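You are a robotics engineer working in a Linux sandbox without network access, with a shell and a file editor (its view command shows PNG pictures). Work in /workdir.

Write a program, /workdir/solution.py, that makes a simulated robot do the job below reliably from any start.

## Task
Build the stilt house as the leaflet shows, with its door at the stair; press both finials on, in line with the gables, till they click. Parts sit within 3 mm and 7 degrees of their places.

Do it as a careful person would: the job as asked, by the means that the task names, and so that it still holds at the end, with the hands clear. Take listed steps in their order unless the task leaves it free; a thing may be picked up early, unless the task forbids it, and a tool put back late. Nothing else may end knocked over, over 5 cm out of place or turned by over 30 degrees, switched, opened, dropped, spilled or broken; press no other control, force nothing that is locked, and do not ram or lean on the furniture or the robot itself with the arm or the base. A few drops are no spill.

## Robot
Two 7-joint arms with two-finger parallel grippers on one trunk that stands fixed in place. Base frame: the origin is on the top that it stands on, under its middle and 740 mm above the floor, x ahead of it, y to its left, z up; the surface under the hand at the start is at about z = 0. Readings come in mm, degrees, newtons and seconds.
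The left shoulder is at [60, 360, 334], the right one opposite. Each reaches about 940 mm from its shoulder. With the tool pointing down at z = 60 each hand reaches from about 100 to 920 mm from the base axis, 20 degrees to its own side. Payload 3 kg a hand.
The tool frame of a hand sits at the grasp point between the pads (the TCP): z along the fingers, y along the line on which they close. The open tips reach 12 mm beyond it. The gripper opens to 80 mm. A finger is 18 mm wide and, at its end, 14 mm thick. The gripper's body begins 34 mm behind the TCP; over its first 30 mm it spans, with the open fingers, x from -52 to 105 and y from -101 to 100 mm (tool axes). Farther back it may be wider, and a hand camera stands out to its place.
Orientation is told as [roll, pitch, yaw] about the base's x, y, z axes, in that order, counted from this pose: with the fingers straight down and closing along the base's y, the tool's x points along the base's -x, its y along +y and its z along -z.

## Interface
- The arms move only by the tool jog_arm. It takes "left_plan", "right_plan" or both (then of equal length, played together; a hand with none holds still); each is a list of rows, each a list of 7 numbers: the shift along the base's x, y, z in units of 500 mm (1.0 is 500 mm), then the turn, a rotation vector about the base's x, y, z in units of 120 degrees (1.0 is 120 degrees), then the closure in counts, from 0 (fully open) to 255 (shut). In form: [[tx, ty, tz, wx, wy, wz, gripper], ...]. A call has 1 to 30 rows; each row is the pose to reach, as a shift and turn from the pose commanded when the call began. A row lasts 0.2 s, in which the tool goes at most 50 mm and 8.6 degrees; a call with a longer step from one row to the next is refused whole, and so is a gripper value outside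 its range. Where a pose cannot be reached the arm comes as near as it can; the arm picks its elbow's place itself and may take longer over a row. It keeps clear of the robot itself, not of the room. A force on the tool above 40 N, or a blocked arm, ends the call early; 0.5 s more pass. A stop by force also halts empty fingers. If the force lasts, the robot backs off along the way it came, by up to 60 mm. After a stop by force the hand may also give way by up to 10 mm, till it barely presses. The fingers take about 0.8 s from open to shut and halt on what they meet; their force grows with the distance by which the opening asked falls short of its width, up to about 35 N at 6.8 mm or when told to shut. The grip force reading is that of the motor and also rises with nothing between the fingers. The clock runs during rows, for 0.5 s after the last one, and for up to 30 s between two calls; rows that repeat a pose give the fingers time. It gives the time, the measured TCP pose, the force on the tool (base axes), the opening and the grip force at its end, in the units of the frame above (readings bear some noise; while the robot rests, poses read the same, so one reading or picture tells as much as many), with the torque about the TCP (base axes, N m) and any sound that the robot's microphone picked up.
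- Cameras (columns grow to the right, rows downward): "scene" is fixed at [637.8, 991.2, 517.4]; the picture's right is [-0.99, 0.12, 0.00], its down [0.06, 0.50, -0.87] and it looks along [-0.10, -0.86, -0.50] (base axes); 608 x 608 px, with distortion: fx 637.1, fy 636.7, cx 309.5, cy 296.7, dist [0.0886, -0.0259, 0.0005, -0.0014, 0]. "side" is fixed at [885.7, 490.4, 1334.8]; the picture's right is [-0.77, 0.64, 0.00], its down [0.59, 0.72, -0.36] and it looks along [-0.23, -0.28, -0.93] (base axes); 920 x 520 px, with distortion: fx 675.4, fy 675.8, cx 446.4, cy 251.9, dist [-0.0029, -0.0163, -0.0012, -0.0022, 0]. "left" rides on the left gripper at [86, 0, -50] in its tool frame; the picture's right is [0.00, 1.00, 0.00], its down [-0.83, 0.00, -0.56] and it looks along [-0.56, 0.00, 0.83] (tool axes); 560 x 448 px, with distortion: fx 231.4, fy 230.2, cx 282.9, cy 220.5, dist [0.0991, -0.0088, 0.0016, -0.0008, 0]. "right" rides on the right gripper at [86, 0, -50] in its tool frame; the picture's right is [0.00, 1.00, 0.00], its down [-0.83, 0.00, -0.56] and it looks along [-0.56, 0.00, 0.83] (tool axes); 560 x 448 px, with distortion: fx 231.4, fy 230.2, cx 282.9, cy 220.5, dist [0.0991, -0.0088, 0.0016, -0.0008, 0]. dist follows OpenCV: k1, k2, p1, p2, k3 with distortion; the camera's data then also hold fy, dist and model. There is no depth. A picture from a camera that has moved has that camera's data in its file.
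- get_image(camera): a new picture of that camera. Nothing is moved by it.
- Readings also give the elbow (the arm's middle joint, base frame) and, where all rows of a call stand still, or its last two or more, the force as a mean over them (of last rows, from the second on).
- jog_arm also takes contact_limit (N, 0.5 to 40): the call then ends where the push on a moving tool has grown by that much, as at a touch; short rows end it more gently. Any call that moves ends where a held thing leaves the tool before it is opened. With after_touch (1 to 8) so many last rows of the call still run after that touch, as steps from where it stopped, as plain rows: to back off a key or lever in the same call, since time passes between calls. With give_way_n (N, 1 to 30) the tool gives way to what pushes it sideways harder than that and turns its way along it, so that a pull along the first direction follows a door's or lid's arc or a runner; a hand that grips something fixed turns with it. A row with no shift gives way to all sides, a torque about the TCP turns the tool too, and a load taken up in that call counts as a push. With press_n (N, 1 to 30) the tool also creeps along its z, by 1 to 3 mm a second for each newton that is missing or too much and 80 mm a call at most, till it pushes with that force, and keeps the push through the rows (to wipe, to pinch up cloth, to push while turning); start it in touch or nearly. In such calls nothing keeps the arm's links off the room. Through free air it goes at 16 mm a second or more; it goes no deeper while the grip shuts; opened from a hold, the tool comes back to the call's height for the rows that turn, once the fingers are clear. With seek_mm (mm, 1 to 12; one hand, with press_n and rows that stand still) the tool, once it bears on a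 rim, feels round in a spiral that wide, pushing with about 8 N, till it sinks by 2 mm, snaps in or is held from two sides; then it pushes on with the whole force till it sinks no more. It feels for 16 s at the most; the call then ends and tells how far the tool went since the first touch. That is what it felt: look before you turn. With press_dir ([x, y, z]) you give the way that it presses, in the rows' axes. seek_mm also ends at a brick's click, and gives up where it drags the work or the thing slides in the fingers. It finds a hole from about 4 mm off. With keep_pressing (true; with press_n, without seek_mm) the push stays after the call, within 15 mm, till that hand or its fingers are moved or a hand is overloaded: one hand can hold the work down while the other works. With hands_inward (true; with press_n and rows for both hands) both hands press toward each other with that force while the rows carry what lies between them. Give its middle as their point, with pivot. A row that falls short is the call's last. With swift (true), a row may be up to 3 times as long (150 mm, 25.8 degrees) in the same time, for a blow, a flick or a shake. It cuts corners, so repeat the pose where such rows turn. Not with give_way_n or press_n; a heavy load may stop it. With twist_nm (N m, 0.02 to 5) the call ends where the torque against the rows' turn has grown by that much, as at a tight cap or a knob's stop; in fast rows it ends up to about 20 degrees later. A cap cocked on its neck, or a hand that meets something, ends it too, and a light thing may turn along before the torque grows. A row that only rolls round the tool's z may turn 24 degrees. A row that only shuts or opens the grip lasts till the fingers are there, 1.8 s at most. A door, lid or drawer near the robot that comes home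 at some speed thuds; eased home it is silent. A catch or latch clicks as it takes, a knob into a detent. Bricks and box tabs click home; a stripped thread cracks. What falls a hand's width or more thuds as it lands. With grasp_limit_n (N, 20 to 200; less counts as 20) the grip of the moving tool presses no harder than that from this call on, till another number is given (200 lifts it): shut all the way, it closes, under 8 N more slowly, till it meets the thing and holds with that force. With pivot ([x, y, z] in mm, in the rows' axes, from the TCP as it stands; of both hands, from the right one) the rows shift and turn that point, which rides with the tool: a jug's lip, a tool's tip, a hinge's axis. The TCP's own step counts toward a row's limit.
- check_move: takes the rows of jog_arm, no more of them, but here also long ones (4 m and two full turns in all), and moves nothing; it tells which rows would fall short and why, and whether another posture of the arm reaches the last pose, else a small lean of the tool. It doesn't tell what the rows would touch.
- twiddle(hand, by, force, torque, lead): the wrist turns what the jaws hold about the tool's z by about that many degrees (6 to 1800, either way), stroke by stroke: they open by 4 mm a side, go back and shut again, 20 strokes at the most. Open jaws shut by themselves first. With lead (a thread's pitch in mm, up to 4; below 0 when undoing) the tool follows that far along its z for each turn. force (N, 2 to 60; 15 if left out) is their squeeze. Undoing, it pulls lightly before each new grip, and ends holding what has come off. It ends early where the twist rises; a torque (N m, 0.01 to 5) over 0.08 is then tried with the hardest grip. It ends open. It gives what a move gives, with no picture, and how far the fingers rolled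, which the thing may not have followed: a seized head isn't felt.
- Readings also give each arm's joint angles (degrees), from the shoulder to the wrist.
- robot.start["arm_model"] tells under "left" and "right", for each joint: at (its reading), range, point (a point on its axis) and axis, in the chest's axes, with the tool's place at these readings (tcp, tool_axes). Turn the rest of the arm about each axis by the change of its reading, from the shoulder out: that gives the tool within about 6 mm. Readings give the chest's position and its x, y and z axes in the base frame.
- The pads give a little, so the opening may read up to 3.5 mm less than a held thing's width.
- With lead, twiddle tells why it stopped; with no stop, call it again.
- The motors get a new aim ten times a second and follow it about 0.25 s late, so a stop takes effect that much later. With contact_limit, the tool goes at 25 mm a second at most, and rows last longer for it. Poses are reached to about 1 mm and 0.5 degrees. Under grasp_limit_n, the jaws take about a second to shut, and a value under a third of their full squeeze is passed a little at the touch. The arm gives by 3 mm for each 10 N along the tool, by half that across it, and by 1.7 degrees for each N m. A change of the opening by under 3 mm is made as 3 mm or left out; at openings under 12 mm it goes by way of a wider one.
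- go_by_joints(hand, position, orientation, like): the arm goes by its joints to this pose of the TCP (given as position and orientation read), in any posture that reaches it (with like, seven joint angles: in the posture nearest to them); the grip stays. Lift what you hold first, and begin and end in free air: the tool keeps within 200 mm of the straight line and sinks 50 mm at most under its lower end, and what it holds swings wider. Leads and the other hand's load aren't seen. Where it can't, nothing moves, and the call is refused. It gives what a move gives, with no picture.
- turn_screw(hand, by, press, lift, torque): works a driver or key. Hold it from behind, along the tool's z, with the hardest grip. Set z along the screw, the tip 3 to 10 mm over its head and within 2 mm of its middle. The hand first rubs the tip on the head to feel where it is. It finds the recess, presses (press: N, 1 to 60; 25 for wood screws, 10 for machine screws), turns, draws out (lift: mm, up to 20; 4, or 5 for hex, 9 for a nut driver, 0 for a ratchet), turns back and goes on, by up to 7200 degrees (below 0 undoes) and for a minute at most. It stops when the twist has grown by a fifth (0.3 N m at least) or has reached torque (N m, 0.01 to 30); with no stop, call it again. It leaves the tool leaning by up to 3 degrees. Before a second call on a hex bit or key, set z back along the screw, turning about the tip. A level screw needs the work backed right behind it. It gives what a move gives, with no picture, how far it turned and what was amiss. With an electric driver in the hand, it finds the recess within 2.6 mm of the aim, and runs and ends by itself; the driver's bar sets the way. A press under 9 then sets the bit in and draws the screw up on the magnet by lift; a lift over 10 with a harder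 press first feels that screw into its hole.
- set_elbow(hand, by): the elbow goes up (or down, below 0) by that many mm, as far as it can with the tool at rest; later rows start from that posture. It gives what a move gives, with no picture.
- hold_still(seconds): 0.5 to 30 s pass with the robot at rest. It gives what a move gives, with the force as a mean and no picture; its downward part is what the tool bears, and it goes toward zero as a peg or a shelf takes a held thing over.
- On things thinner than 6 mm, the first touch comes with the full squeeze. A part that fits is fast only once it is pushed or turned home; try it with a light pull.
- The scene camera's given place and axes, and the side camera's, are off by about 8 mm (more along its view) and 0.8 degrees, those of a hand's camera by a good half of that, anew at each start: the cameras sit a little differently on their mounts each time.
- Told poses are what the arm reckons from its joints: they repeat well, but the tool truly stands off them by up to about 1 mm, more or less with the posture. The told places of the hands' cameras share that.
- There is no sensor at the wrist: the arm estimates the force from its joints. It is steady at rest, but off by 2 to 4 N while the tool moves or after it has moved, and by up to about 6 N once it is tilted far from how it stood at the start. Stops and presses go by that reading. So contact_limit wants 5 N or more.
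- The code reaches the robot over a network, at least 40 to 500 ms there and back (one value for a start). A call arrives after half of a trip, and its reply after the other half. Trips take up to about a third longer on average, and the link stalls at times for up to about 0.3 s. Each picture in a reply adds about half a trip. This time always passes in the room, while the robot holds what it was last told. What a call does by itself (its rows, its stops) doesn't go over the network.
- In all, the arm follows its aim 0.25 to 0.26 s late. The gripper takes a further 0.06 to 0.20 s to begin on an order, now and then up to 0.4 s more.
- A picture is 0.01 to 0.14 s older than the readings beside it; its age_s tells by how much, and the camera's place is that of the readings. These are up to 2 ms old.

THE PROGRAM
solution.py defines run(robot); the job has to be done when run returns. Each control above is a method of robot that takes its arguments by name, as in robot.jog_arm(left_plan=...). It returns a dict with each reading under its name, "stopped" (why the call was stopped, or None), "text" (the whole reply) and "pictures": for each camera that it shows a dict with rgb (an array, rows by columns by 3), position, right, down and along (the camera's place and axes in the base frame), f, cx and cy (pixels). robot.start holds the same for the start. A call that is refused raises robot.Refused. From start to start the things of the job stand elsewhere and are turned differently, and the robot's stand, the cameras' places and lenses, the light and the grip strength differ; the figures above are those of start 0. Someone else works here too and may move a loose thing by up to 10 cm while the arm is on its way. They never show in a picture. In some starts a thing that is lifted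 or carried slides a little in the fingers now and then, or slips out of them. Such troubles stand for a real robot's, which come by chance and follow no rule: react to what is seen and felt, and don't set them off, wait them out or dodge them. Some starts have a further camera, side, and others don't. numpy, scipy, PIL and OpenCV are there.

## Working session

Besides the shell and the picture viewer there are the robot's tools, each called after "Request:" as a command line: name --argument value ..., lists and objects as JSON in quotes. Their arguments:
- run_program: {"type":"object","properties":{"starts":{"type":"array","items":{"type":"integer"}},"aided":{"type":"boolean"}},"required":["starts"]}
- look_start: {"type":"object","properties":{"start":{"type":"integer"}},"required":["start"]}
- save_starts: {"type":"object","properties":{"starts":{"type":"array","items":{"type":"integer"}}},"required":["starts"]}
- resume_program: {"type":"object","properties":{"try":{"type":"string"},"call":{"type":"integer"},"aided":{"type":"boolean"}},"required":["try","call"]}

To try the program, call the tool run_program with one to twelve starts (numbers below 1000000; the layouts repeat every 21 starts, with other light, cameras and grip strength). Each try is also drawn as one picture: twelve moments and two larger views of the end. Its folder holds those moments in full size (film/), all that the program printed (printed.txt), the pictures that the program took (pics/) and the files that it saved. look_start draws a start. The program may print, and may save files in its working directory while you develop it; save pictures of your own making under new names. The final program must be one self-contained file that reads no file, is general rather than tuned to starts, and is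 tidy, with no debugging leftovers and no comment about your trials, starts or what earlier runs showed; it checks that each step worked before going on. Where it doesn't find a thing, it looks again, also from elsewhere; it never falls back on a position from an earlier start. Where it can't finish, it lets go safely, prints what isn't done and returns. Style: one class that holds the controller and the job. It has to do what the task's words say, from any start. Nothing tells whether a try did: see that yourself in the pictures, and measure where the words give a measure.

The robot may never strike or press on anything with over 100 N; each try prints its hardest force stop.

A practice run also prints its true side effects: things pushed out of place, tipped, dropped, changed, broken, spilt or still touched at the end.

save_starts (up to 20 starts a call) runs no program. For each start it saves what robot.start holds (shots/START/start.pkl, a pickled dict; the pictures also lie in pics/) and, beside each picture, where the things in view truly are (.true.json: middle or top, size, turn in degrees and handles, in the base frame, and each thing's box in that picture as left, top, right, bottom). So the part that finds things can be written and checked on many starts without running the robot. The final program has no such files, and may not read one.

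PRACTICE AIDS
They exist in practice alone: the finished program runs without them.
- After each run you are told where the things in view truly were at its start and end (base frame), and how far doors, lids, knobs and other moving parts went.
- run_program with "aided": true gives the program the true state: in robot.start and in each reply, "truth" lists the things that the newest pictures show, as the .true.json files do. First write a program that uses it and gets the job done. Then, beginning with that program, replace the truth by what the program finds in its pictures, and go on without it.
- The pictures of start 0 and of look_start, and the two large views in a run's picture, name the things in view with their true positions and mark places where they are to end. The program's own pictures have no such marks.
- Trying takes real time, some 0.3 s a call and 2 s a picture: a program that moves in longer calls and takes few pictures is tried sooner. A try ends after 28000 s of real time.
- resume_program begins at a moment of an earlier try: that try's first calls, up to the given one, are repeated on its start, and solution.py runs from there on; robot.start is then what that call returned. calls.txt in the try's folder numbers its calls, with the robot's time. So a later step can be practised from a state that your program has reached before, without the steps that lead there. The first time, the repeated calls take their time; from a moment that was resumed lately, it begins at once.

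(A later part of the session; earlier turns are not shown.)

```bash
cd /workdir; cat src/p7_room* src/p6_search*
```

```text
    # ------------------------------------------------------------------ keeping clear

    def standing(self, *left_out):
        """The things that no hand holds; a missing one is taken to be where it was last."""
        return self.without(self.things + self.missing,
                            [*left_out, *(arm.load for arm in self.arms.values())])

    @staticmethod
    def box_distances(boxes, points):
        """The distance of each column of points from the nearest of some boxes."""
        outside = np.maximum(boxes[:, 0, :, None] - points, points - boxes[:, 1, :, None])
        return np.sqrt((np.maximum(outside, 0) ** 2).sum(axis=1).min(axis=0))

    def box_gap(self, boxes, pose, things, most=25.0):
        """How far boxes in a pose's frame are from some things."""
        inverse = inv(pose)
        for thing in things:
            seen, doubt = inverse @ thing.pose, 3 if thing.kind == "leaflet" else 0
            middle = self.carry(seen, thing.shape.middle)
            reach = abs(seen[:3, :3]) @ thing.shape.half + most + doubt
            near = ((boxes[:, 0] < middle + reach) & (boxes[:, 1] > middle - reach)).all(axis=1)
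            if most > 0 and near.any():
                points = np.float32(seen[:3, :3]) @ thing.shape.cloud + np.float32(seen[:3, 3:])
                most = min(most, self.box_distances(np.float32(boxes[near]), points).min() - doubt)
        return most

    @staticmethod
    def least(boxes, pose, axis):
        """The least coordinate along one of the base's axes of boxes in a pose's frame."""
        row = pose[..., axis, :3]
        reach = row @ boxes.sum(axis=1).T - abs(row) @ (boxes[:, 1] - boxes[:, 0]).T
        return reach.min(axis=-1) / 2 + pose[..., axis, 3]

    def hand_gap(self, tool, opening, things, most=25.0):
        """How far a hand is from things, from the shoulders' columns and from what lies behind.

        The very tips of the fingers do not count: they may come down on what a flat part lies on.
        """
        boxes, feet = self.hand_boxes(opening), self.feet
        columns = self.box_distances(boxes, self.carry(inv(tool), feet[:, :3]).T) - feet[:, 3]
        boxes[:2, 1, 2] -= 2
        if self.least(boxes[:2], tool, 2) < 2:
            return 0
        gap = min(self.least(boxes[2:], tool, 2), self.least(boxes, tool, 0), columns.min())
        return self.box_gap(boxes, tool, things, min(gap, most))

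    def load_gap(self, shape, pose, things):
        """How far a carried part is from things and the table, less the way that it may slide."""
        box, slide = np.array([[shape.middle - shape.half, shape.middle + shape.half]]), min(0.4 * shape.radius, 20)
        return min(self.carry(pose, shape.corners)[:, 2].min(), self.box_gap(box, pose, things, 25 + slide)) - slide

    def link_gap(self, arm, things):
        """How far an arm's links are from the table and from things."""
        balls = self.link_balls(arm)
        gap = (balls[:, 2] - balls[:, 3]).min()
        for thing in things:
            reach = norm(balls[:, :3] - self.middle(thing), axis=1) - thing.shape.radius
            near = balls[reach - balls[:, 3] < 25]
            if len(near):
                points = self.carry(thing.pose, thing.shape.cloud.T[::3])
                gap = min(gap, (cdist(near[:, :3], points) - near[:, 3:]).min() - 5)
        return gap

    def gap_between(self, arm, other):
        first, second = self.arm_balls(arm), self.arm_balls(other)
        return (cdist(first[:, :3], second[:, :3]) - first[:, 3:] - second[:, 3]).min()

    def gap_to_things(self, arm, things):
        """How far an arm with its hand and load is from things."""
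        gaps = [self.hand_gap(arm.tool, arm.opening, things), self.link_gap(arm, things)]
        if arm.load:
            gaps.append(self.load_gap(arm.load.shape, arm.tool @ arm.grasp, things))
        return min(gaps)

    def gap(self, arm):
        """How far an arm with its hand and load is from all else."""
        return min(self.gap_to_things(arm, self.standing()), self.gap_between(arm, self.other(arm)))

    @staticmethod
    def leeway(arm, joints):
        """How far the joint nearest to a limit is from it."""
        return abs(arm.limits - joints[:, None]).min()

    def stance(self, arm, tool, **changes):
        """An arm as it would stand with its tool at a pose, or None if it does not reach it."""
        shift, turn = self.difference(arm.tool, tool)
        near = arm.load and norm(shift) < 120 and norm(turn) < 20
        joints = self.solve(arm, tool, arm.joints, 15) if near else self.posture_for(arm, tool)
        if joints is None or self.leeway(arm, joints) < (2.5 if near else 5):
            return None
        if not near and (abs(arm.limits[6] - joints[6]).min() < 14 or abs(joints[2]) > 40 or abs(joints[4]) > 120):
            return None
        return self.changed(arm, tool=tool, joints=joints, **changes)

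    def following(self, arm, poses):
        """An arm as it would stand at each of these poses in turn, as far as it gets."""
        joints, least = arm.joints, min(2.3, self.leeway(arm, arm.joints))
        for pose in poses:
            joints = self.solve(arm, pose, joints)
            if joints is None or self.leeway(arm, joints) < least:
                return
            yield self.changed(arm, tool=pose, joints=joints)

    def follow(self, arm, poses):
        """An arm's stances at all these poses, or None if it falls short."""
        stances = list(self.following(arm, poses))
        return stances if len(stances) == len(poses) else None

    def porches(self, stance):
        """Poses by way of which a tool may come or go: straight above, or upright and well out."""
        tool, shoulder = stance.tool, stance.points[0, :2]
        out = tool[:2, 3] - shoulder
        place = (*(shoulder + self.unit(out) * np.clip(norm(out), 400, 600)), tool[2, 3])
        upright = self.pose(place, (0, 0, self.twist(self.TOOL_DOWN, tool))) @ self.TOOL_DOWN
        for height in (170, 240, 310, 390):
            above, beside = (self.raised(pose, max(0, height - pose[2, 3])) for pose in (tool, upright))
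            yield from ([above], [above, beside], [beside])

    def clear_run(self, start, poses, gap):
        """An arm's stances at these poses for as long as it stays clear by a measure."""
        slack = gap(start) - 1
        return list(itertools.takewhile(
            lambda each: gap(each) > min(self.TRAVEL_GAP - 3, slack + 0.2 * norm(each.tool - start.tool)),
            self.following(start, poses)))

    def leg(self, start, corners, gap):
        """Stances a row apart on a clear way through corners, resting at each; or None."""
        stances = [start]
        for corner in corners:
            last = stances[-1]
            if not np.allclose(last.tool, corner, atol=0.01):
                poses = self.arc(last, last.tool, corner, self.twist(last.tool, corner))
                way = self.clear_run(last, poses, gap)
                if len(way) < len(poses):
                    return None
                stances += way + way[-1:]
        return stances

    def may_swing(self, stance, joints):
        """Whether an arm has room to change into another posture with its tool where it is."""
        count = int(abs(joints - stance.joints).max() / 8) + 2
        for passing in np.linspace(stance.joints, joints, count):
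            tool = self.chain(stance, passing)[0]
            if (norm((tool - stance.tool)[:, 3]) > 120 or
                    self.gap(self.changed(stance, tool=tool, joints=passing)) < self.TRAVEL_GAP + 6):
                return False
        return stance.tool[2, 3] > 160

    def crossing(self, leaving, coming):
        """The legs that join a way out to a way in, which is given from its end; or None.

        The arm's posture drifts as it goes. So the way between is followed from both its ends,
        and where they meet the arm changes from the one posture into the other.
        """
        here, there = leaving[-1], coming[-1]
        twist = self.twist(here.tool, there.tool)
        for turn in (twist, twist - 360 * np.sign(twist)):
            poses = [here.tool] + self.arc(here, here.tool, there.tool, turn)
            ahead = self.clear_run(here, poses, self.gap)
            behind = self.clear_run(there, poses[::-1], self.gap)
            shared = range(len(poses) - len(behind), len(ahead))
            for k in sorted({shared[n * (len(shared) - 1) // 2] for n in range(3) if shared}):
                first = leaving + ahead[:k + 1]
                second = behind[:len(poses) - k][::-1] + coming[::-1]
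                drift = abs(first[-1].joints - second[0].joints).max()
                if drift < min(14, self.leeway(there, coming[0].joints) - 2) and self.keeps_to(first[-1], second):
                    return [first + second[1:]]
                if drift < 150 and self.keeps_to(second[0], second) and self.may_swing(first[-1], second[0].joints):
                    return [first, second]
        return None

    def keeps_to(self, start, stances):
        """Whether an arm that follows the tool of these stances ends in about the last one's posture."""
        way = self.follow(start, [stance.tool for stance in stances])
        return way is not None and abs(way[-1].joints - stances[-1].joints).max() < 14

    def route(self, arm, goal):
        """A clear way to a stance, as legs of stances with a change of posture between; or None."""
        ends = (arm, self.changed(arm, tool=goal.tool, joints=goal.joints))
        if self.gap(ends[1]) < 8:
            return None
        porches = [[[]] + list(self.porches(end)) for end in ends]
        way = functools.cache(lambda end, k: self.leg(ends[end], porches[end][k], self.gap))
        pairs = itertools.product(*(range(len(each)) for each in porches))
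        pairs = sorted(pairs, key=lambda pair: max(pair) + 2 * abs(pair[0] - pair[1]))
        usable = ((way(0, out), way(1, back)) for out, back in pairs if way(0, out) and way(1, back))
        return next(filter(None, itertools.starmap(self.crossing, itertools.islice(usable, 25))), None)

    def try_travel(self, arm, goal):
        """Takes an arm to a stance if there is a clear way. Tells whether it got there."""
        legs = goal and self.route(arm, goal)
        return bool(legs) and all(
            (leg is legs[0] or self.change_posture(arm, leg[0].joints))
            and self.jog(arm, self.without_rest(arm, [each.tool for each in leg])) for leg in legs)

    @staticmethod
    def without_rest(arm, poses):
        """Poses without those at their start where the tool already is."""
        return list(itertools.dropwhile(lambda pose: np.allclose(pose, arm.tool, atol=0.01), poses))

    def park(self, arm):
        """Takes an arm up and out to its own side."""
        side = np.sign(arm.points[0, 1])
        return any(self.try_travel(arm, self.stance(arm, self.pose((x, side * y, 320)) @ self.TOOL_DOWN))
                   for x, y in ((480, 440), (420, 540), (560, 380)))

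    def travel(self, arm, goal):
        """Takes an arm to a stance, after sending the other arm aside if need be."""
        for aside in (None, self.other(arm), arm, self.other(arm)):
            if aside:
                self.park(aside)
            if self.try_travel(arm, goal):
                return
        arm.vain.append(goal.tool)
        raise RuntimeError(f"the {arm.name} hand finds no way")
    # ------------------------------------------------------------------ finding things

    def balance_white(self, view):
        """Takes the colour that the table has in a camera as its white."""
        grid = np.mgrid[250:700:12, -400:650:12, 0:1].reshape(3, -1).T.astype(float)
        pixels = self.project(view, self.carry(inv(self.camera(view)), grid))
        x, y = pixels[self.in_picture(view, pixels)].astype(int).T
        colours = view.image[y, x] + 1
        view.arm.white = np.median(colours / colours[:, 1:2], axis=0).astype(np.float32)

    def maps(self, view):
        """Where a picture has each colour, and edges in eight directions; coarse and fine."""
        if view.maps is None:
            if view.arm.white is None:
                self.balance_white(view)
            hue, saturation, value = cv2.split(
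                cv2.cvtColor(view.image / view.arm.white, cv2.COLOR_RGB2HSV))
            hue, brightness = (hue + 60) % 360 - 60, value / np.percentile(value, 80)
            tints = [(low <= hue) & (hue <= high) & (pale <= saturation) & (saturation <= deep)
                     & (brightness <= most) for low, high, pale, deep, most in self.TINTS.values()]
            smooth = cv2.GaussianBlur(view.image, (0, 0), 0.7) * 150 / np.median(value)
            down, right = np.gradient(smooth, axis=(0, 1))
            slopes = np.array([norm(right * np.sin(angle) - down * np.cos(angle), axis=2)
                               for angle in np.arange(8, dtype=np.float32) * np.pi / 8])
            edges = np.clip((slopes - 0.7 * np.roll(slopes, 4, axis=0) - 2) / 7, 0, 1)
            view.tints, view.relief = np.array(tints), edges.max(axis=0) > 0.5
            tints = np.array(tints, np.float32)
            view.maps = [(np.uint8(255 * uniform_filter(tints, (1, size, size)).clip(0, 1)),
                          np.uint8(255 * uniform_filter(maximum_filter(edges, (1, size - 2, size - 2)),
                                                        (1, size, size)).clip(0, 1)))
                         for size in (7, 3)]
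        return view.maps

    def rays(self, view, pixels):
        """The directions of pixels in the base frame, one unit deep."""
        flat = (pixels - view.centre) / view.focus
        flat = cv2.undistortPoints(flat[:, None], np.eye(3), view.lens)[:, 0]
        return np.column_stack([flat, np.ones(len(flat))]) @ self.camera(view)[:3, :3].T

    def depths(self, view, things):
        """A coarse map of the depth at which the robot or a known thing is seen."""
        height, width = view.image.shape[:2]
        grid = np.mgrid[:height:self.DEPTH_GRID, :width:self.DEPTH_GRID] + self.DEPTH_GRID / 2
        ends = self.camera(view)[:3, 3] + 2000 * self.rays(view, grid.reshape(2, -1).T[:, ::-1])
        return 2000 * self.sight(view, ends, things).reshape(grid.shape[1:])

    def guesses(self, shape, rests, view, count):
        """Poses that bring some spot of a shape onto some unexplained pixel of its colour."""
        self.maps(view)
        colour = self.COLOURS.index(shape.colour)
        alike = [thing for thing in self.things if shape.colour == "grey"
                 or colour in thing.shape.colours or thing.kind in ("leaflet", "roof", "gable")]
        free = ~maximum_filter(np.isfinite(self.depths(view, alike)), 3)
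        cue = view.tints[colour] & (view.relief if shape.colour == "grey" else True)
        y, x = np.nonzero(cue)
        pixels = np.column_stack([x, y])[free[y // self.DEPTH_GRID, x // self.DEPTH_GRID]]
        if len(pixels) < 5:
            return np.zeros((0, 4, 4))
        rays = self.rays(view, self.random.choice(pixels, count).astype(float))
        poses = self.pose(turn=np.outer(self.random.uniform(0, 360, count), (0, 0, 1)))
        poses = poses @ self.random.choice(rests, count)
        spots = self.random.choice(shape.skin[shape.colours == colour, :3], count)
        spots = np.einsum("nij,nj->ni", poses[:, :3, :3], spots) + poses[:, :3, 3]
        origin = self.camera(view)[:3, 3]
        lengths = (spots[:, 2] - origin[2]) / rays[:, 2]
        poses[:, :3, 3] += origin + rays * lengths[:, None] - spots
        return poses[lengths > 0]

    def sample(self, view, depths, seen, points):
        """Pixel columns and rows of a shape's points at many poses, and which of them are in sight."""
        points = (seen[:, :3, :3] @ points.T + seen[:, :3, 3:]).transpose(0, 2, 1)
        pixels = self.project(view, points)
        inside = self.in_picture(view, pixels)
        x, y = (np.round(pixels[..., k] * inside).astype(int) for k in (0, 1))
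        inside &= depths[y // self.DEPTH_GRID, x // self.DEPTH_GRID] > points[..., 2] - 4
        return x, y, inside, points

    def scores(self, shape, poses, views, depths, level):
        """How well the colours and the edges of the pictures suit a shape at each of many poses."""
        skin, colours = np.float32(shape.skin[:60 + 60 * level]), shape.colours[:60 + 60 * level]
        edges = np.float32(shape.edges[:100 + 250 * level])
        groups = (colours[:, None] == np.unique(colours)).astype(float)
        tint, tinted, edge, edged = 0, 0, 0, 0
        for view, depth in zip(views, depths):
            tint_map, edge_map = self.maps(view)[level]
            seen = np.float32(inv(self.camera(view)) @ poses)
            origins = inv(seen)[:, :3, 3]
            x, y, inside, _ = self.sample(view, depth, seen, skin[:, :3])
            inside &= self.facing(skin[:, :3], skin[:, 3:], origins) > 0.2
            tint += (tint_map[colours, y, x] * inside) @ groups / 255
            tinted += inside @ groups
            x, y, inside, points = self.sample(view, depth, seen, edges[:, :3])
            inside &= self.shown(edges, origins)
            along = seen[:, :3, :3] @ edges[:, 3:6].T
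            right, down = (along[:, k] * points[..., 2] - along[:, 2] * points[..., k] for k in (0, 1))
            direction = np.round(np.arctan2(down, right) * 8 / np.pi).astype(int)
            edge += (edge_map[direction % 8, y, x] * inside).sum(axis=1) / 255
            edged += inside.sum(axis=1)
        return (tint / (tinted + 2)).mean(axis=1) ** (1 / (1 + level)) * edge / (edged + 0.08 * len(edges))

    def alike(self, shape, pose, poses):
        """Which of the poses are about the same as the first."""
        shifts = norm((poses - pose)[:, :3] @ np.append(shape.middle, 1), axis=1)
        return (shifts < 4 + 0.08 * shape.radius) & (norm((poses - pose)[:, :3, :3], axis=(1, 2)) < 0.7)

    def best_poses(self, shape, poses, scores, count):
        best, scores = [], scores.copy()
        while len(best) < count and scores.max() > 0:
            best.append(poses[scores.argmax()])
            scores[self.alike(shape, best[-1], poses)] = 0
        return np.array(best).reshape(-1, 4, 4)

    def narrow_down(self, shape, poses, views, things, spread, brood=40):
        """The few best of many poses, after trying others about them within a shrinking spread."""
        depths = [self.depths(view, things) for view in views]
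        for level, count, scale in ((0, 30, 1), (0, 20, 0.6), (0, 12, 0.35), (1, 8, 0.17), (1, 4, 0)):
            if len(poses):
                scores = np.concatenate([self.scores(shape, part, views, depths, level)
                                         for part in np.array_split(poses, len(poses) // 500 + 1)])
                poses = self.best_poses(shape, poses, scores, count)
            if len(poses) and scale:
                middles = np.repeat(poses @ self.pose(shape.middle), brood, axis=0)
                poses = np.vstack([poses, self.scattered(middles, spread * scale) @ self.pose(-shape.middle)])
        return poses

    def scattered(self, poses, spread):
        changes = self.random.normal(size=(len(poses), 6)) @ spread.T
        return self.moved(poses, changes[:, :3], changes[:, 3:])

    def merit(self, thing, views):
        """How well a thing's edges and colours show where it is taken to be, from 0 to 1."""
        others = [thing] + self.without(self.things, [thing])
        shape, hits, total, matches, counts = thing.shape, 0, 10, 0, 0
        skin, colours = shape.skin[:200], shape.colours[:200]
        groups = (colours[:, None] == np.unique(colours)).astype(float)
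        for view in views:
            _, pixels, normals, weights = self.visible_edges(view, thing, others)
            if len(pixels) < 5:
                continue
            gaps, strengths = self.nearest_edge(view, pixels, normals, 2)
            hits += weights @ (np.clip((strengths - 3) / 6, 0, 1) * np.exp(-(gaps / 0.9) ** 2))
            total += weights.sum()
            points = self.carry(thing.pose, skin[:, :3])
            pixels = self.project(view, self.carry(inv(self.camera(view)), points))
            origin = (inv(thing.pose) @ self.camera(view))[:3, 3]
            inside = self.in_picture(view, pixels) & (self.sight(view, points, others) > 1)
            inside &= self.facing(skin[:, :3], skin[:, 3:], origin) > 0.3
            x, y = np.round(pixels * inside[:, None]).astype(int).T
            self.maps(view)
            matches += (view.tints[colours, y, x] & inside) @ groups
            counts += inside @ groups
        return hits / total * np.sqrt(np.mean((matches + 0.5) / (counts + 1)))

    def on_level(self, shift, turn):
        """The spread of a thing that lies on a level top."""
        return self.spread((shift, shift, 0.4), (0.1, 0.1, turn))

    @staticmethod
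    def on_table(places):
        return (places[:, 0] > 80) & (places[:, 0] < 900) & (abs(places[:, 1] - 150) < 620)

    def may_lie(self, thing):
        """Whether a thing would rest on something without reaching into anything."""
        others, shape = self.without(self.things, [thing]), thing.shape
        points = self.carry(thing.pose, shape.skin[:200, :3] - 2 * shape.skin[:200, 3:])
        lowest = self.lowest(thing)
        if lowest < -4 or any(self.covered(each.shape.planes, self.carry(inv(each.pose), points)).mean() > 0.22
                              for each in others):
            return False
        below = self.carry(self.raised(thing.pose, -6), shape.cloud.T)
        return lowest < 17 or any(self.covered(each.shape.planes, self.carry(inv(each.pose), below)).any()
                                  for each in others)

    def find(self, kind, views, rests, near=None, level=True):
        """The best thing of a kind that the views show and that is not known yet, with its merit.

        It lies in one of the rests, exactly so if level; near is a place and a distance from it.
        """
        shape, best, best_merit = self.shapes[kind], None, 0
        poses = np.vstack([self.guesses(shape, rests, view, 2500 if level else 7000) for view in views])
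        places = poses[:, :3] @ np.append(shape.middle, 1)
        poses = poses[norm(places[:, :2] - near[0][:2], axis=1) < near[1] if near else self.on_table(places)]
        turn = min(20, 500 / shape.radius)
        spread = self.spread((7, 7, 0), (0, 0, turn)) if level else self.spread(6, 1.3 * turn)
        for pose in self.narrow_down(shape, poses, views, self.things, spread, 40 if level else 120):
            thing = self.make_thing(kind, pose)
            self.fit(views, [([thing], self.on_level(3, 6) if level else self.spread(3, 6))], (3, 2, 2, 1.5))
            merit = self.merit(thing, views) if self.may_lie(thing) else 0
            if merit > best_merit:
                best, best_merit = thing, merit
        return best, best_merit

    def shrunk(self, view, thing):
        """A fixed copy of a view with fewer pixels, if a thing is so near that it shows very large."""
        scale = min(1, norm(self.camera(view)[:3, 3] - self.middle(thing)) / 170)
        return self.changed(view, image=cv2.resize(view.image, None, fx=scale, fy=scale, interpolation=cv2.INTER_AREA),
                            focus=view.focus * scale, centre=(view.centre + 0.5) * scale - 0.5,
                            maps=view.maps if scale == 1 else None, play=0)

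    def search_about(self, thing, views, pivot, spread, slack, count=900):
        """Moves a thing to where the views show it best, and tells its merit there.

        It is sought within a spread about a pivot's pose, and then fitted within the slack.
        """
        start, tried, views = thing.pose, [], [self.shrunk(view, thing) for view in views]
        poses = self.scattered(np.repeat(pivot[None], count, axis=0), spread) @ inv(pivot) @ start
        others = self.without(self.things, [thing])
        found = self.narrow_down(thing.shape, poses, views, others, spread * 9 / np.sqrt(count))
        for bonus, pose in zip((1.2, 1, 1, 1), (start, *found)):
            thing.pose = pose
            self.fit([self.changed(view) for view in views], [([thing], slack)])
            merit = self.merit(thing, views)
            tried.append((bonus * merit, merit, thing.pose))
        _, merit, thing.pose = max(tried, key=lambda each: each[0])
        return merit
```

```bash
cd /workdir; cat src/p0_head* src/p4_motion* src/p5_views*; cat dev/rp.py dev/sn.py dev/ed.py
```

```text
"""Builds the stilt house with two arms and their hand cameras.

Every part is known by its shape. Its place is found by laying that shape over the pictures;
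grips and ways are then chosen so that hands and arms stay clear of all that stands about.
Lengths are in mm, angles in degrees, and a pose is a 4 x 4 matrix in the base frame.
"""
import contextlib
import functools
import heapq
import itertools
from types import SimpleNamespace as Record

import cv2
import numpy as np
from numpy.linalg import inv, norm
from scipy.ndimage import maximum_filter, uniform_filter
from scipy.spatial import ConvexHull
from scipy.spatial.distance import cdist
from scipy.spatial.transform import Rotation


class StiltHouseBuilder:
    """The controller of both arms, and the job that it does."""

    HANDS = ("left", "right")
    TOOL_DOWN = np.diag([-1.0, 1.0, -1.0, 1.0])
    CAMERA_PLACE = np.array([86.0, 0.0, -50.0])
    # The ranges of hue and of saturation, and the most brightness, where the table counts as white.
    TINTS = {"any": (0, 0, 1, 0, 0), "grey": (-60, 300, 0, 0.16, 2), "pale": (28, 65, 0.12, 0.33, 2),
             "green": (80, 135, 0.2, 1, 2), "teal": (140, 195, 0.2, 1, 2), "red": (-12, 12, 0.4, 1, 2),
             "clay": (8, 31, 0.28, 0.9, 2), "brown": (10, 62, 0.27, 0.8, 0.66),
             "tan": (30, 39.5, 0.3, 0.55, 2), "yellow": (38, 52, 0.36, 1, 2)}
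    COLOURS = list(TINTS)
    DEPTH_GRID = 4
    RACKS = {"wall rack": ("window wall", "door wall", "gable", "gable"), "stilt rack": ("stilt",) * 4}
    FIXTURES = (*RACKS, "leaflet")
    # Whence each hand looks over its side: the point aimed at, distance, heading and dip.
    OUTLOOKS = {"right": [((500, -170, 0), 400, 10, 72), ((520, -170, 0), 400, 90, 65),
                          ((490, -130, 0), 420, 160, 58)],
                "left": [((580, 430, 0), 400, 0, 75), ((600, 450, 0), 400, -70, 80),
                         ((520, 200, 0), 420, -90, 70), ((320, 430, 0), 420, -170, 62),
                         ((330, 130, 50), 420, -160, 60)]}
    CUBE_EDGES = np.array([np.roll((share, a, b), k) for a in (0, 1) for b in (0, 1)
                           for k in range(3) for share in np.linspace(0, 1, 30)])
    # How far aside of its aim a part is set in at each try: along the pads and across them.
    NUDGES = ((0, 0), (0, 0), (0.9, 0), (-0.9, 0), (0, 0.7), (0, -0.7), (1.8, 0), (-1.8, 0))
    LEAST_MERIT = 0.35
    PASSING_SLACK = 12
    SHALLOW = (9.6, 10.4, 11.2, 12)
    FAIR_COST = 150
    TRAVEL_GAP = 14.0
    FULL_OPENING = 80.0
    ROW_SHIFT, ROW_TURN = 45.0, 8.0

    def __init__(self, robot):
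        self.robot = robot
        self.random = np.random.default_rng(0)
        self.shapes = self.make_shapes()
        self.arms = {hand: self.make_arm(hand) for hand in self.HANDS}
        self.feet = self.foot_balls()
        self.things, self.missing, self.seats = [], [], []
        self.board = self.table = None
        self.clicked = False
        self.note_readings(robot.start)

    # ------------------------------------------------------------------ moving

    def rows(self, arm, poses):
        """The rows that lead a tool from where it stands through these poses."""
        return [[*(shift / 500).tolist(), *(turn / 120).tolist(), arm.closure]
                for shift, turn in (self.difference(arm.tool, pose) for pose in poses)]

    def line(self, start, end, step=ROW_SHIFT):
        """Poses a row apart on the straight way between two poses."""
        shift, turn = self.difference(start, end)
        count = int(max(norm(shift) / step, norm(turn) / self.ROW_TURN)) + 1
        return [self.moved(start, shift * k / count, turn * k / count) for k in range(1, count + 1)]

    def note_move(self, reply):
        """Takes in the reply to a move. Tells whether the move went to its end."""
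        self.note_readings(reply)
        self.clicked |= any(sound in str(reply.get("heard")) for sound in ("snap", "click"))
        for arm in self.arms.values():
            if arm.load and arm.opening < arm.width - 3.5:
                self.lose(arm.load, "has left the fingers")
        return not reply["stopped"] and "out of reach" not in reply["text"]

    def jog(self, arm, poses, **options):
        """Leads a tool through poses. Tells whether it went to their end without a stop."""
        for first in range(0, len(poses), 20):
            plan = {f"{arm.name}_plan": self.rows(arm, poses[first:first + 20])}
            if not self.note_move(self.robot.jog_arm(**plan, **options)):
                return False
        return True

    def change_posture(self, arm, joints):
        """Brings an arm into another posture, with its tool where it is."""
        turn = Rotation.from_matrix((arm.told @ self.TOOL_DOWN)[:3, :3])
        try:
            return self.note_move(self.robot.go_by_joints(
                hand=arm.name, position=arm.told[:3, 3].tolist(),
                orientation=turn.as_euler("xyz", degrees=True).tolist(), like=joints.tolist()))
        except self.robot.Refused:
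            return False

    def glide(self, arm, goal, step=ROW_SHIFT, **options):
        return self.jog(arm, self.line(arm.tool, goal, step), **options)

    def set_opening(self, arm, opening):
        arm.closure = int(round(255 * (1 - min(opening, self.FULL_OPENING) / self.FULL_OPENING)))
        self.jog(arm, [arm.tool])

    def arc(self, arm, start, end, twist):
        """Poses a row apart on a way round the shoulder, turning about the vertical by twist."""
        centre = arm.points[0, :2]
        near, far = (complex(*(pose[:2, 3] - centre)) for pose in (start, end))
        sweep = np.angle(far / near)
        _, swing = self.difference(start, self.moved(end, turn=(0, 0, -twist)))
        rise = end[2, 3] - start[2, 3]
        length = norm([abs(far) - abs(near), sweep * max(abs(near), abs(far)), rise])
        count = int(max(length / self.ROW_SHIFT, norm([twist, norm(swing)]) / self.ROW_TURN)) + 1
        poses = []
        for share in np.arange(1, count + 1) / count:
            place = near * np.exp(1j * sweep * share) * (1 + (abs(far / near) - 1) * share) - near
            poses.append(self.moved(self.moved(start, turn=swing * share),
                                    (place.real, place.imag, rise * share), (0, 0, twist * share)))
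        return poses

    def view_pose(self, target, distance, heading, dip):
        """The tool pose from which the camera looks at a point along a heading, dipping by dip."""
        tool = self.spun(heading) @ self.pose(turn=(0, dip - 56, 0)) @ self.TOOL_DOWN
        camera = np.array([86, 0, -50]) + distance * np.array([-0.56, 0, 0.83])
        return self.moved(tool, np.asarray(target) - tool[:3, :3] @ camera)

    # ------------------------------------------------------------------ pictures

    def look(self, arm):
        return self.make_view(arm, self.robot.get_image(camera=arm.name)["pictures"][arm.name])

    def make_view(self, arm, picture):
        told = self.pose(picture["position"])
        axes = [picture[name] for name in ("right", "down", "along")]
        told[:3, :3] = Rotation.from_matrix(np.transpose(axes)).as_matrix()
        self.note_camera(arm, told)
        arm.view = Record(arm=arm, told=told, tool=arm.tool, offset=np.eye(4), play=0.0, maps=None,
                          image=cv2.GaussianBlur(picture["rgb"].astype(np.float32), (0, 0), 0.5),
                          focus=np.array([picture["f"], picture["fy"]]), lens=picture["dist"],
                          centre=np.array([picture["cx"], picture["cy"]]),
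                          **self.shades(arm, self.other(arm)))
        return arm.view

    def shades(self, arm, other):
        """The robot's own parts that may hide things from an arm's camera."""
        balls = [self.link_balls(arm)[:7], self.link_balls(other), self.feet]
        hands = [(arm.tool, self.box_planes(self.hand_boxes(arm.opening)[:7])),
                 (other.tool, self.box_planes(self.hand_boxes(other.opening)))]
        return {"balls": np.vstack(balls), "hands": hands}

    def imagined_view(self, arm, other):
        """The view, without its picture, that an arm would have with both arms standing so."""
        return self.changed(arm.view, told=arm.tool @ inv(arm.view.tool) @ arm.view.told,
                            offset=np.eye(4), **self.shades(arm, other))

    def note_camera(self, arm, camera):
        """Takes the tool's pose from that of its camera, which is told more exactly."""
        arm.sightings.append((arm.told, camera))
        system = [np.hstack([tool[:3, :3], np.eye(3)]) for tool, _ in arm.sightings[:10]]
        gaps = [seen[:3, 3] - tool[:3, 3] for tool, seen in arm.sightings[:10]]
        system += [np.diag([0.02] * 3 + [0.5] * 3)]
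        gaps += [0.02 * self.CAMERA_PLACE, np.zeros(3)]
        mount = np.linalg.lstsq(np.vstack(system), np.concatenate(gaps), rcond=None)[0][:3]
        arm.bias = camera[:3, 3] - self.carry(arm.told, mount)
        arm.tool = self.moved(arm.told, arm.bias)

    @staticmethod
    def box_planes(boxes):
        normals = np.vstack([np.eye(3), -np.eye(3)])
        return [np.column_stack([normals, np.concatenate([-high, low])]) for low, high in boxes]

    @staticmethod
    def camera(view):
        return view.told @ view.arm.eye @ view.offset

    @staticmethod
    def project(view, points):
        """Pixels of points in a camera's own frame; far outside for those out of its sight."""
        depth = np.maximum(points[..., 2], 1e-3)
        x, y = points[..., 0] / depth, points[..., 1] / depth
        square = np.minimum(x * x + y * y, 3)
        k1, k2, p1, p2, k3, fx, fy, cx, cy = np.r_[view.lens, view.focus, view.centre].tolist()
        stretch = 1 + square * (k1 + square * (k2 + square * k3)) + 2 * (p2 * x + p1 * y)
        columns = np.where(square < 3, (x * stretch + p2 * square) * fx + cx, -1e4)
        return np.stack([columns, (y * stretch + p1 * square) * fy + cy], axis=-1)

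    @staticmethod
    def in_picture(view, pixels, rim=4):
        height, width = view.image.shape[:2]
        x, y = pixels[..., 0], pixels[..., 1]
        return (x > rim) & (y > rim) & (x < width - 1 - rim) & (y < height - 1 - rim)

    @staticmethod
    def ball_entry(balls, origin, ends):
        """The share of each way from the origin at which it first enters one of the balls."""
        ways, middles = ends - origin, balls[:, :3] - origin
        squares, along = (ways * ways) @ np.ones(3), middles @ ways.T
        room = along ** 2 - np.outer(norm(middles, axis=1) ** 2 - balls[:, 3] ** 2, squares)
        entry = (along - np.sqrt(np.maximum(room, 0))) / squares
        return np.where((room > 0) & (entry > 0), entry, np.inf).min(axis=0)

    def solid_entry(self, pose, solids, origin, ends):
        """The share of each way from the origin at which it first enters one of the solids."""
        ways, origin = ((ends - origin) @ pose[:3, :3]).T, self.carry(inv(pose), origin)
        first = np.full(len(ends), np.inf)
        for planes in solids:
            rates = planes[:, :3] @ ways + 1e-9
            shares = -(planes[:, :3] @ origin + planes[:, 3] + 0.15)[:, None] / rates
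            entry = np.where(rates < 0, shares, -np.inf).max(axis=0)
            hit = (entry > 0) & (entry < np.where(rates > 0, shares, np.inf).min(axis=0))
            first = np.where(hit, np.minimum(first, entry), first)
        return first

    def sight(self, view, points, things):
        """The share of each line of sight to these points that is free; over 1 where all is."""
        origin = self.camera(view)[:3, 3]
        free = self.ball_entry(view.balls, origin, points)
        for pose, solids in view.hands:
            free = np.minimum(free, self.solid_entry(pose, solids, origin, points))
        return np.minimum(free, self.free_share(origin, points, things))

    def free_share(self, origin, points, things):
        """The share of each way from the origin to a point at which it first enters a thing."""
        free = np.full(len(points), np.inf)
        for thing in things:
            ball = np.append(self.middle(thing), thing.shape.radius)
            near = self.ball_entry(ball[None], origin, points) < 1
            near |= norm(ball[:3] - origin) < ball[3]
            if near.any():
                entry = self.solid_entry(thing.pose, thing.shape.planes, origin, points[near])
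                free[near] = np.minimum(free[near], entry)
        return free

    def middle(self, thing):
        return self.carry(thing.pose, thing.shape.middle)

    def travelled(self, thing, start):
        """How far any corner of a thing is from where it was at an earlier pose."""
        return norm(self.carry(thing.pose, thing.shape.corners) - self.carry(start, thing.shape.corners), axis=1).max()

    def lowest(self, thing):
        return self.carry(thing.pose, thing.shape.corners)[:, 2].min()

    # ------------------------------------------------------------------ laying shapes over edges

    @staticmethod
    def facing(points, normals, origins):
        """About the cosine between each normal and the way from its point to each origin."""
        distances = norm(origins - points.mean(axis=0), axis=-1, keepdims=True)
        return (origins @ normals.T - (points * normals).sum(axis=1)) / distances

    def shown(self, edges, origins):
        """Which edges show from these places: outlines, sharp creases and painted lines."""
        first, second = (self.facing(edges[:, :3], edges[:, k:k + 3], origins) for k in (6, 9))
        bend = (edges[:, 6:9] * edges[:, 9:]).sum(axis=1)
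        marked = (bend < 0.8) | (bend > 0.9999)
        return ((first > 0) != (second > 0)) | (marked & (np.minimum(first, second) > 0.1))

    def visible_edges(self, view, thing, others):
        """Edge points of a thing in the camera's frame, with pixels, normals and weights."""
        seen, edges = inv(self.camera(view)) @ thing.pose, thing.shape.edges
        edges = edges[self.shown(edges, inv(seen)[:3, 3])]
        edges = edges[self.in_picture(view, self.project(view, self.carry(seen, edges[:, :3])))]
        edges = edges[self.sight(view, self.carry(thing.pose, edges[:, :3]), others) > 1]
        points = self.carry(seen, edges[:, :3])
        pixels = self.project(view, points)
        along = self.project(view, points + 0.1 * edges[:, 3:6] @ seen[:3, :3].T) - pixels
        weights = np.minimum(norm(along, axis=1) * 10 * thing.shape.step / 2, 1)
        return points, pixels, self.unit(along)[:, ::-1] * (-1, 1), weights

    @staticmethod
    def nearest_edge(view, pixels, normals, reach):
        """How far along each normal the picture's nearest good edge lies, and its strength."""
        steps = np.arange(-reach - 1, reach + 1.01, 0.5)
        profile = 0
        for aside in (-1, 0, 1):
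            places = pixels + aside * normals[:, ::-1] * (1, -1)
            places = (places[:, None] + normals[:, None] * steps[:, None]).astype(np.float32)
            profile = profile + cv2.remap(view.image, places, None, cv2.INTER_CUBIC,
                                          borderMode=cv2.BORDER_REPLICATE) / 3
        slope = norm(profile[:, 2:] - profile[:, :-2], axis=2)
        before, here, after, steps = slope[:, :-2], slope[:, 1:-1], slope[:, 2:], steps[2:-2]
        merit = here * ((here >= after) & (here > before)) * np.exp(-1.4 * (steps / reach) ** 2)
        best = np.arange(len(merit)), merit.argmax(axis=1)
        curve = np.minimum((before - 2 * here + after)[best], -1e-6)
        found = merit[best] > 0
        return (steps[best[1]] + 0.25 * (before - after)[best] / curve) * found, here[best] * found

    def edge_equations(self, view, thing, pivot, others, reach):
        """How edge pixels move with a thing and with the camera, how far they should, how surely."""
        points, pixels, normals, weights = self.visible_edges(view, thing, others)
        if len(points) < 5:
            return None
        gaps, strengths = self.nearest_edge(view, pixels, normals, reach)
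        weights *= np.clip((strengths - 3) / 15, 0, 1) / (1 + (gaps / (0.3 * reach)) ** 2) ** 2
        rates = np.column_stack([((self.project(view, points + 0.01 * axis) - pixels)
                                  * normals).sum(axis=1) * 100 for axis in np.eye(3)])
        camera = self.camera(view)
        outer = rates @ camera[:3, :3].T
        levers = self.carry(camera, points) - pivot
        return (np.hstack([outer, np.radians(np.cross(levers, outer))]),
                -np.hstack([rates, np.radians(np.cross(points, rates))]),
                gaps, weights / (0.4 + 0.15 * reach) ** 2)

    def fit(self, views, groups, reaches=(4, 3, 2, 1.5, 1.5), eyes=()):
        """Moves groups of things until their edges lie on those of the pictures.

        Each group comes with its spread, by which it may well be off. Each view may move by about
        its play, and the cameras of the arms in eyes may move on their mounts.
        """
        things = [thing for group, _ in groups for thing in group]
        others = things + self.without(self.things, things)
        spreads = [spread for _, spread in groups] + [self.spread((6, 6, 12), 1.5)] * len(eyes)
        spreads += [self.spread(view.play, view.play / 6) for view in views]
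        starts = [[thing.pose for thing in group] for group, _ in groups]
        mounts = [arm.eye for arm in eyes]
        values = np.array([np.zeros(6)] * (len(groups) + len(eyes))
                          + [np.linalg.pinv(spread) @ np.r_[self.difference(np.eye(4), view.offset)]
                             for view, spread in zip(views, spreads[-len(views):])])
        for reach in reaches:
            system, pull = np.eye(values.size), -values.ravel()
            for slot, view in enumerate(views, len(groups) + len(eyes)):
                slots = [slot] + [k for k, arm in enumerate(eyes, len(groups)) if arm is view.arm]
                for index, (group, _) in enumerate(groups):
                    for by_group, by_camera, gaps, weights in filter(None, (
                            self.edge_equations(view, thing, group[0].pose[:3, 3], others, reach)
                            for thing in group)):
                        rows = np.hstack([by_group @ spreads[index]]
                                         + [by_camera @ spreads[k] for k in slots])
                        columns = np.concatenate([6 * k + np.arange(6) for k in [index] + slots])
                        system[np.ix_(columns, columns)] += rows.T @ (rows * weights[:, None])
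                        pull[columns] += rows.T @ (weights * gaps)
            values += np.linalg.solve(system, pull).reshape(-1, 6)
            changes = iter(np.split(spread @ value, 2) for spread, value in zip(spreads, values))
            for (group, _), poses in zip(groups, starts):
                motion = self.moved(poses[0], *next(changes)) @ inv(poses[0])
                for thing, pose in zip(group, poses):
                    thing.pose = motion @ pose
            for arm, mount in zip(eyes, mounts):
                arm.eye = mount @ self.pose(*next(changes))
            for view in views:
                view.offset = self.pose(*next(changes))

    @staticmethod
    def spread(shifts, turns, axes=np.eye(4)):
        """Likely shifts and turns along and about a pose's axes, as the columns of a matrix."""
        sizes = np.concatenate([np.broadcast_to(shifts, 3), np.broadcast_to(turns, 3)])
        return np.kron(np.eye(2), axes[:3, :3]) * sizes

    @staticmethod
    def without(things, left_out):
        return [thing for thing in things if not any(thing is each for each in left_out)]

    @staticmethod
    def changed(record, **changes):
        """A copy of a record with some fields changed, for trying things out."""
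        return Record(**{**vars(record), **changes})

    def make_thing(self, kind, pose):
        return Record(kind=kind, shape=self.shapes[kind], pose=pose, seat=None, astray=False)

"""offline access to recorded tries"""
from off import *
def records(run):
    run=glob.glob(f'/workdir/runs/{run}*')[0] if not run.startswith('/') else run
    f=open(run+'/replay.pkl','rb'); R=[]; SN=[]
    while True:
        try: r=pickle.load(f)
        except Exception: break
        (SN if r[0]=='snap' else R).append(r)
    return run,R,SN
def decode(rep):
    rep=dict(rep); rep['pictures']={k:dict(p,rgb=cv2.imdecode(p['rgb'],1)) for k,p in rep['pictures'].items()}; return rep
def from_state(st,start):
    b=B(NS(start=start))
    b.things=[NS(**dict(t,shape=b.shapes[t['kind']])) for t in st['things']]; b.board=([t for t in b.things if t.kind=='board']+[None])[0]
    for h,a in b.arms.items():
        vars(a).update(st['arms'][h])
        if isinstance(a.load,int): a.load=b.things[a.load]
    return b
def views_between(b,R,lo,hi):
    V={}
    for n in range(lo,hi+1):
        name,kw,rep=R[n]
        if name=='get_image': V[n]=b.make_view(b.arms[kw['camera']],decode(rep)['pictures'][kw['camera']])
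        elif 'left_position' in rep: b.note_readings(rep)
    return V
def snap(R,sn):
    """sn: a snap record -> builder, views, subject things"""
    _,tag,st=sn; b=from_state(st,st.get('start') or START(R)); V=[]
    for d in st['views']:
        pic=decode(R[d['call']][2])['pictures'][d['arm']]
        V.append(NS(**dict(d,arm=b.arms[d['arm']],maps=None,image=cv2.GaussianBlur(pic['rgb'].astype(np.float32),(0,0),0.5))))
    return b,V,[b.things[i] if isinstance(i,int) else NS(**dict(i,shape=b.shapes[i['kind']])) for i in st['subjects']]
def START(R):
    return R[0][2] if 'arm_model' in R[0][2] else pickle.load(open('/workdir/shots/0/start.pkl','rb'))
def from_cp(path):
    st=pickle.load(open(path,'rb')); start=dict(st['start']); b=from_state(st,start); b.robot.Refused=KeyError
    b.table=st['table']; b.missing=[NS(**dict(t,shape=b.shapes[t['kind']])) for t in st.get('missing',[])]
    pics=pickle.load(open('/workdir/shots/0/start.pkl','rb'))['pictures']
    for h,a in b.arms.items():
        keep=dict(vars(a)); a.sightings=[]; a.told=a.tool=b.pose(START0[h+'_position'])@b.TOOL_DOWN; v=b.make_view(a,pics[h]); vars(a).update(keep); a.view=v
        if not hasattr(a,'vain'): a.vain=[]
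    b.seats=b.make_seats()
    for t in b.things:
        if isinstance(t.seat,int): t.seat=b.seats[t.seat]
    b.make_seats=lambda:b.seats
    return b
START0=pickle.load(open('/workdir/shots/0/start.pkl','rb'))
"""sn.py run:call[:tag] ..: draws the last snapshot at these calls"""
from rp import *
def show(specs,out='/workdir/v/a.png',size=300,pad=20,cols=4):
    ims=[]; L=[]; cache={}
    for spec in specs:
        name,call,*tag=spec.split(':')
        if name not in cache: cache[name]=records(name)
        run,R,SN=cache[name]
        c=[s for s in SN if s[2]['call']==int(call) and not s[1].startswith('pre') and (not tag or s[1]==tag[0])]
        b,V,T=snap(R,c[-1]); b.things=b.without(b.things,T)+T
        for v in V[:3]:
            for d in (0,1): ims.append(draw(b,v,T,crop=T,size=size,pad=pad,dots=d)); L.append(f'{spec[-10:]} {b.merit(T[0],[v]):.2f}' if d else '')
    mosaic(ims,out,cols=cols,labels=L)
if __name__=='__main__': show(sys.argv[1:])
def sub(f,a,b):
    import glob
    f=glob.glob(f'/workdir/src/{f}*')[0] if '/' not in f else f
    s=open(f).read(); assert s.count(a)==1,(f,a,s.count(a)); open(f,'w').write(s.replace(a,b))
def method(f,name,new):
    """replaces a whole method (or deletes it)"""
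    import glob,re
    f=glob.glob(f'/workdir/src/{f}*')[0]; s=open(f).read()
    m=re.search(r'(    @staticmethod\n)?    def '+name+r'\(.*?(?=\n    (def |@|# ---)|\n\ndef |\Z)',s,re.S); assert m,name
    new=new.strip('\n'); open(f,'w').write(s[:m.start()]+(new+'\n'+s[m.end():] if new else s[m.end()+1:]))
```

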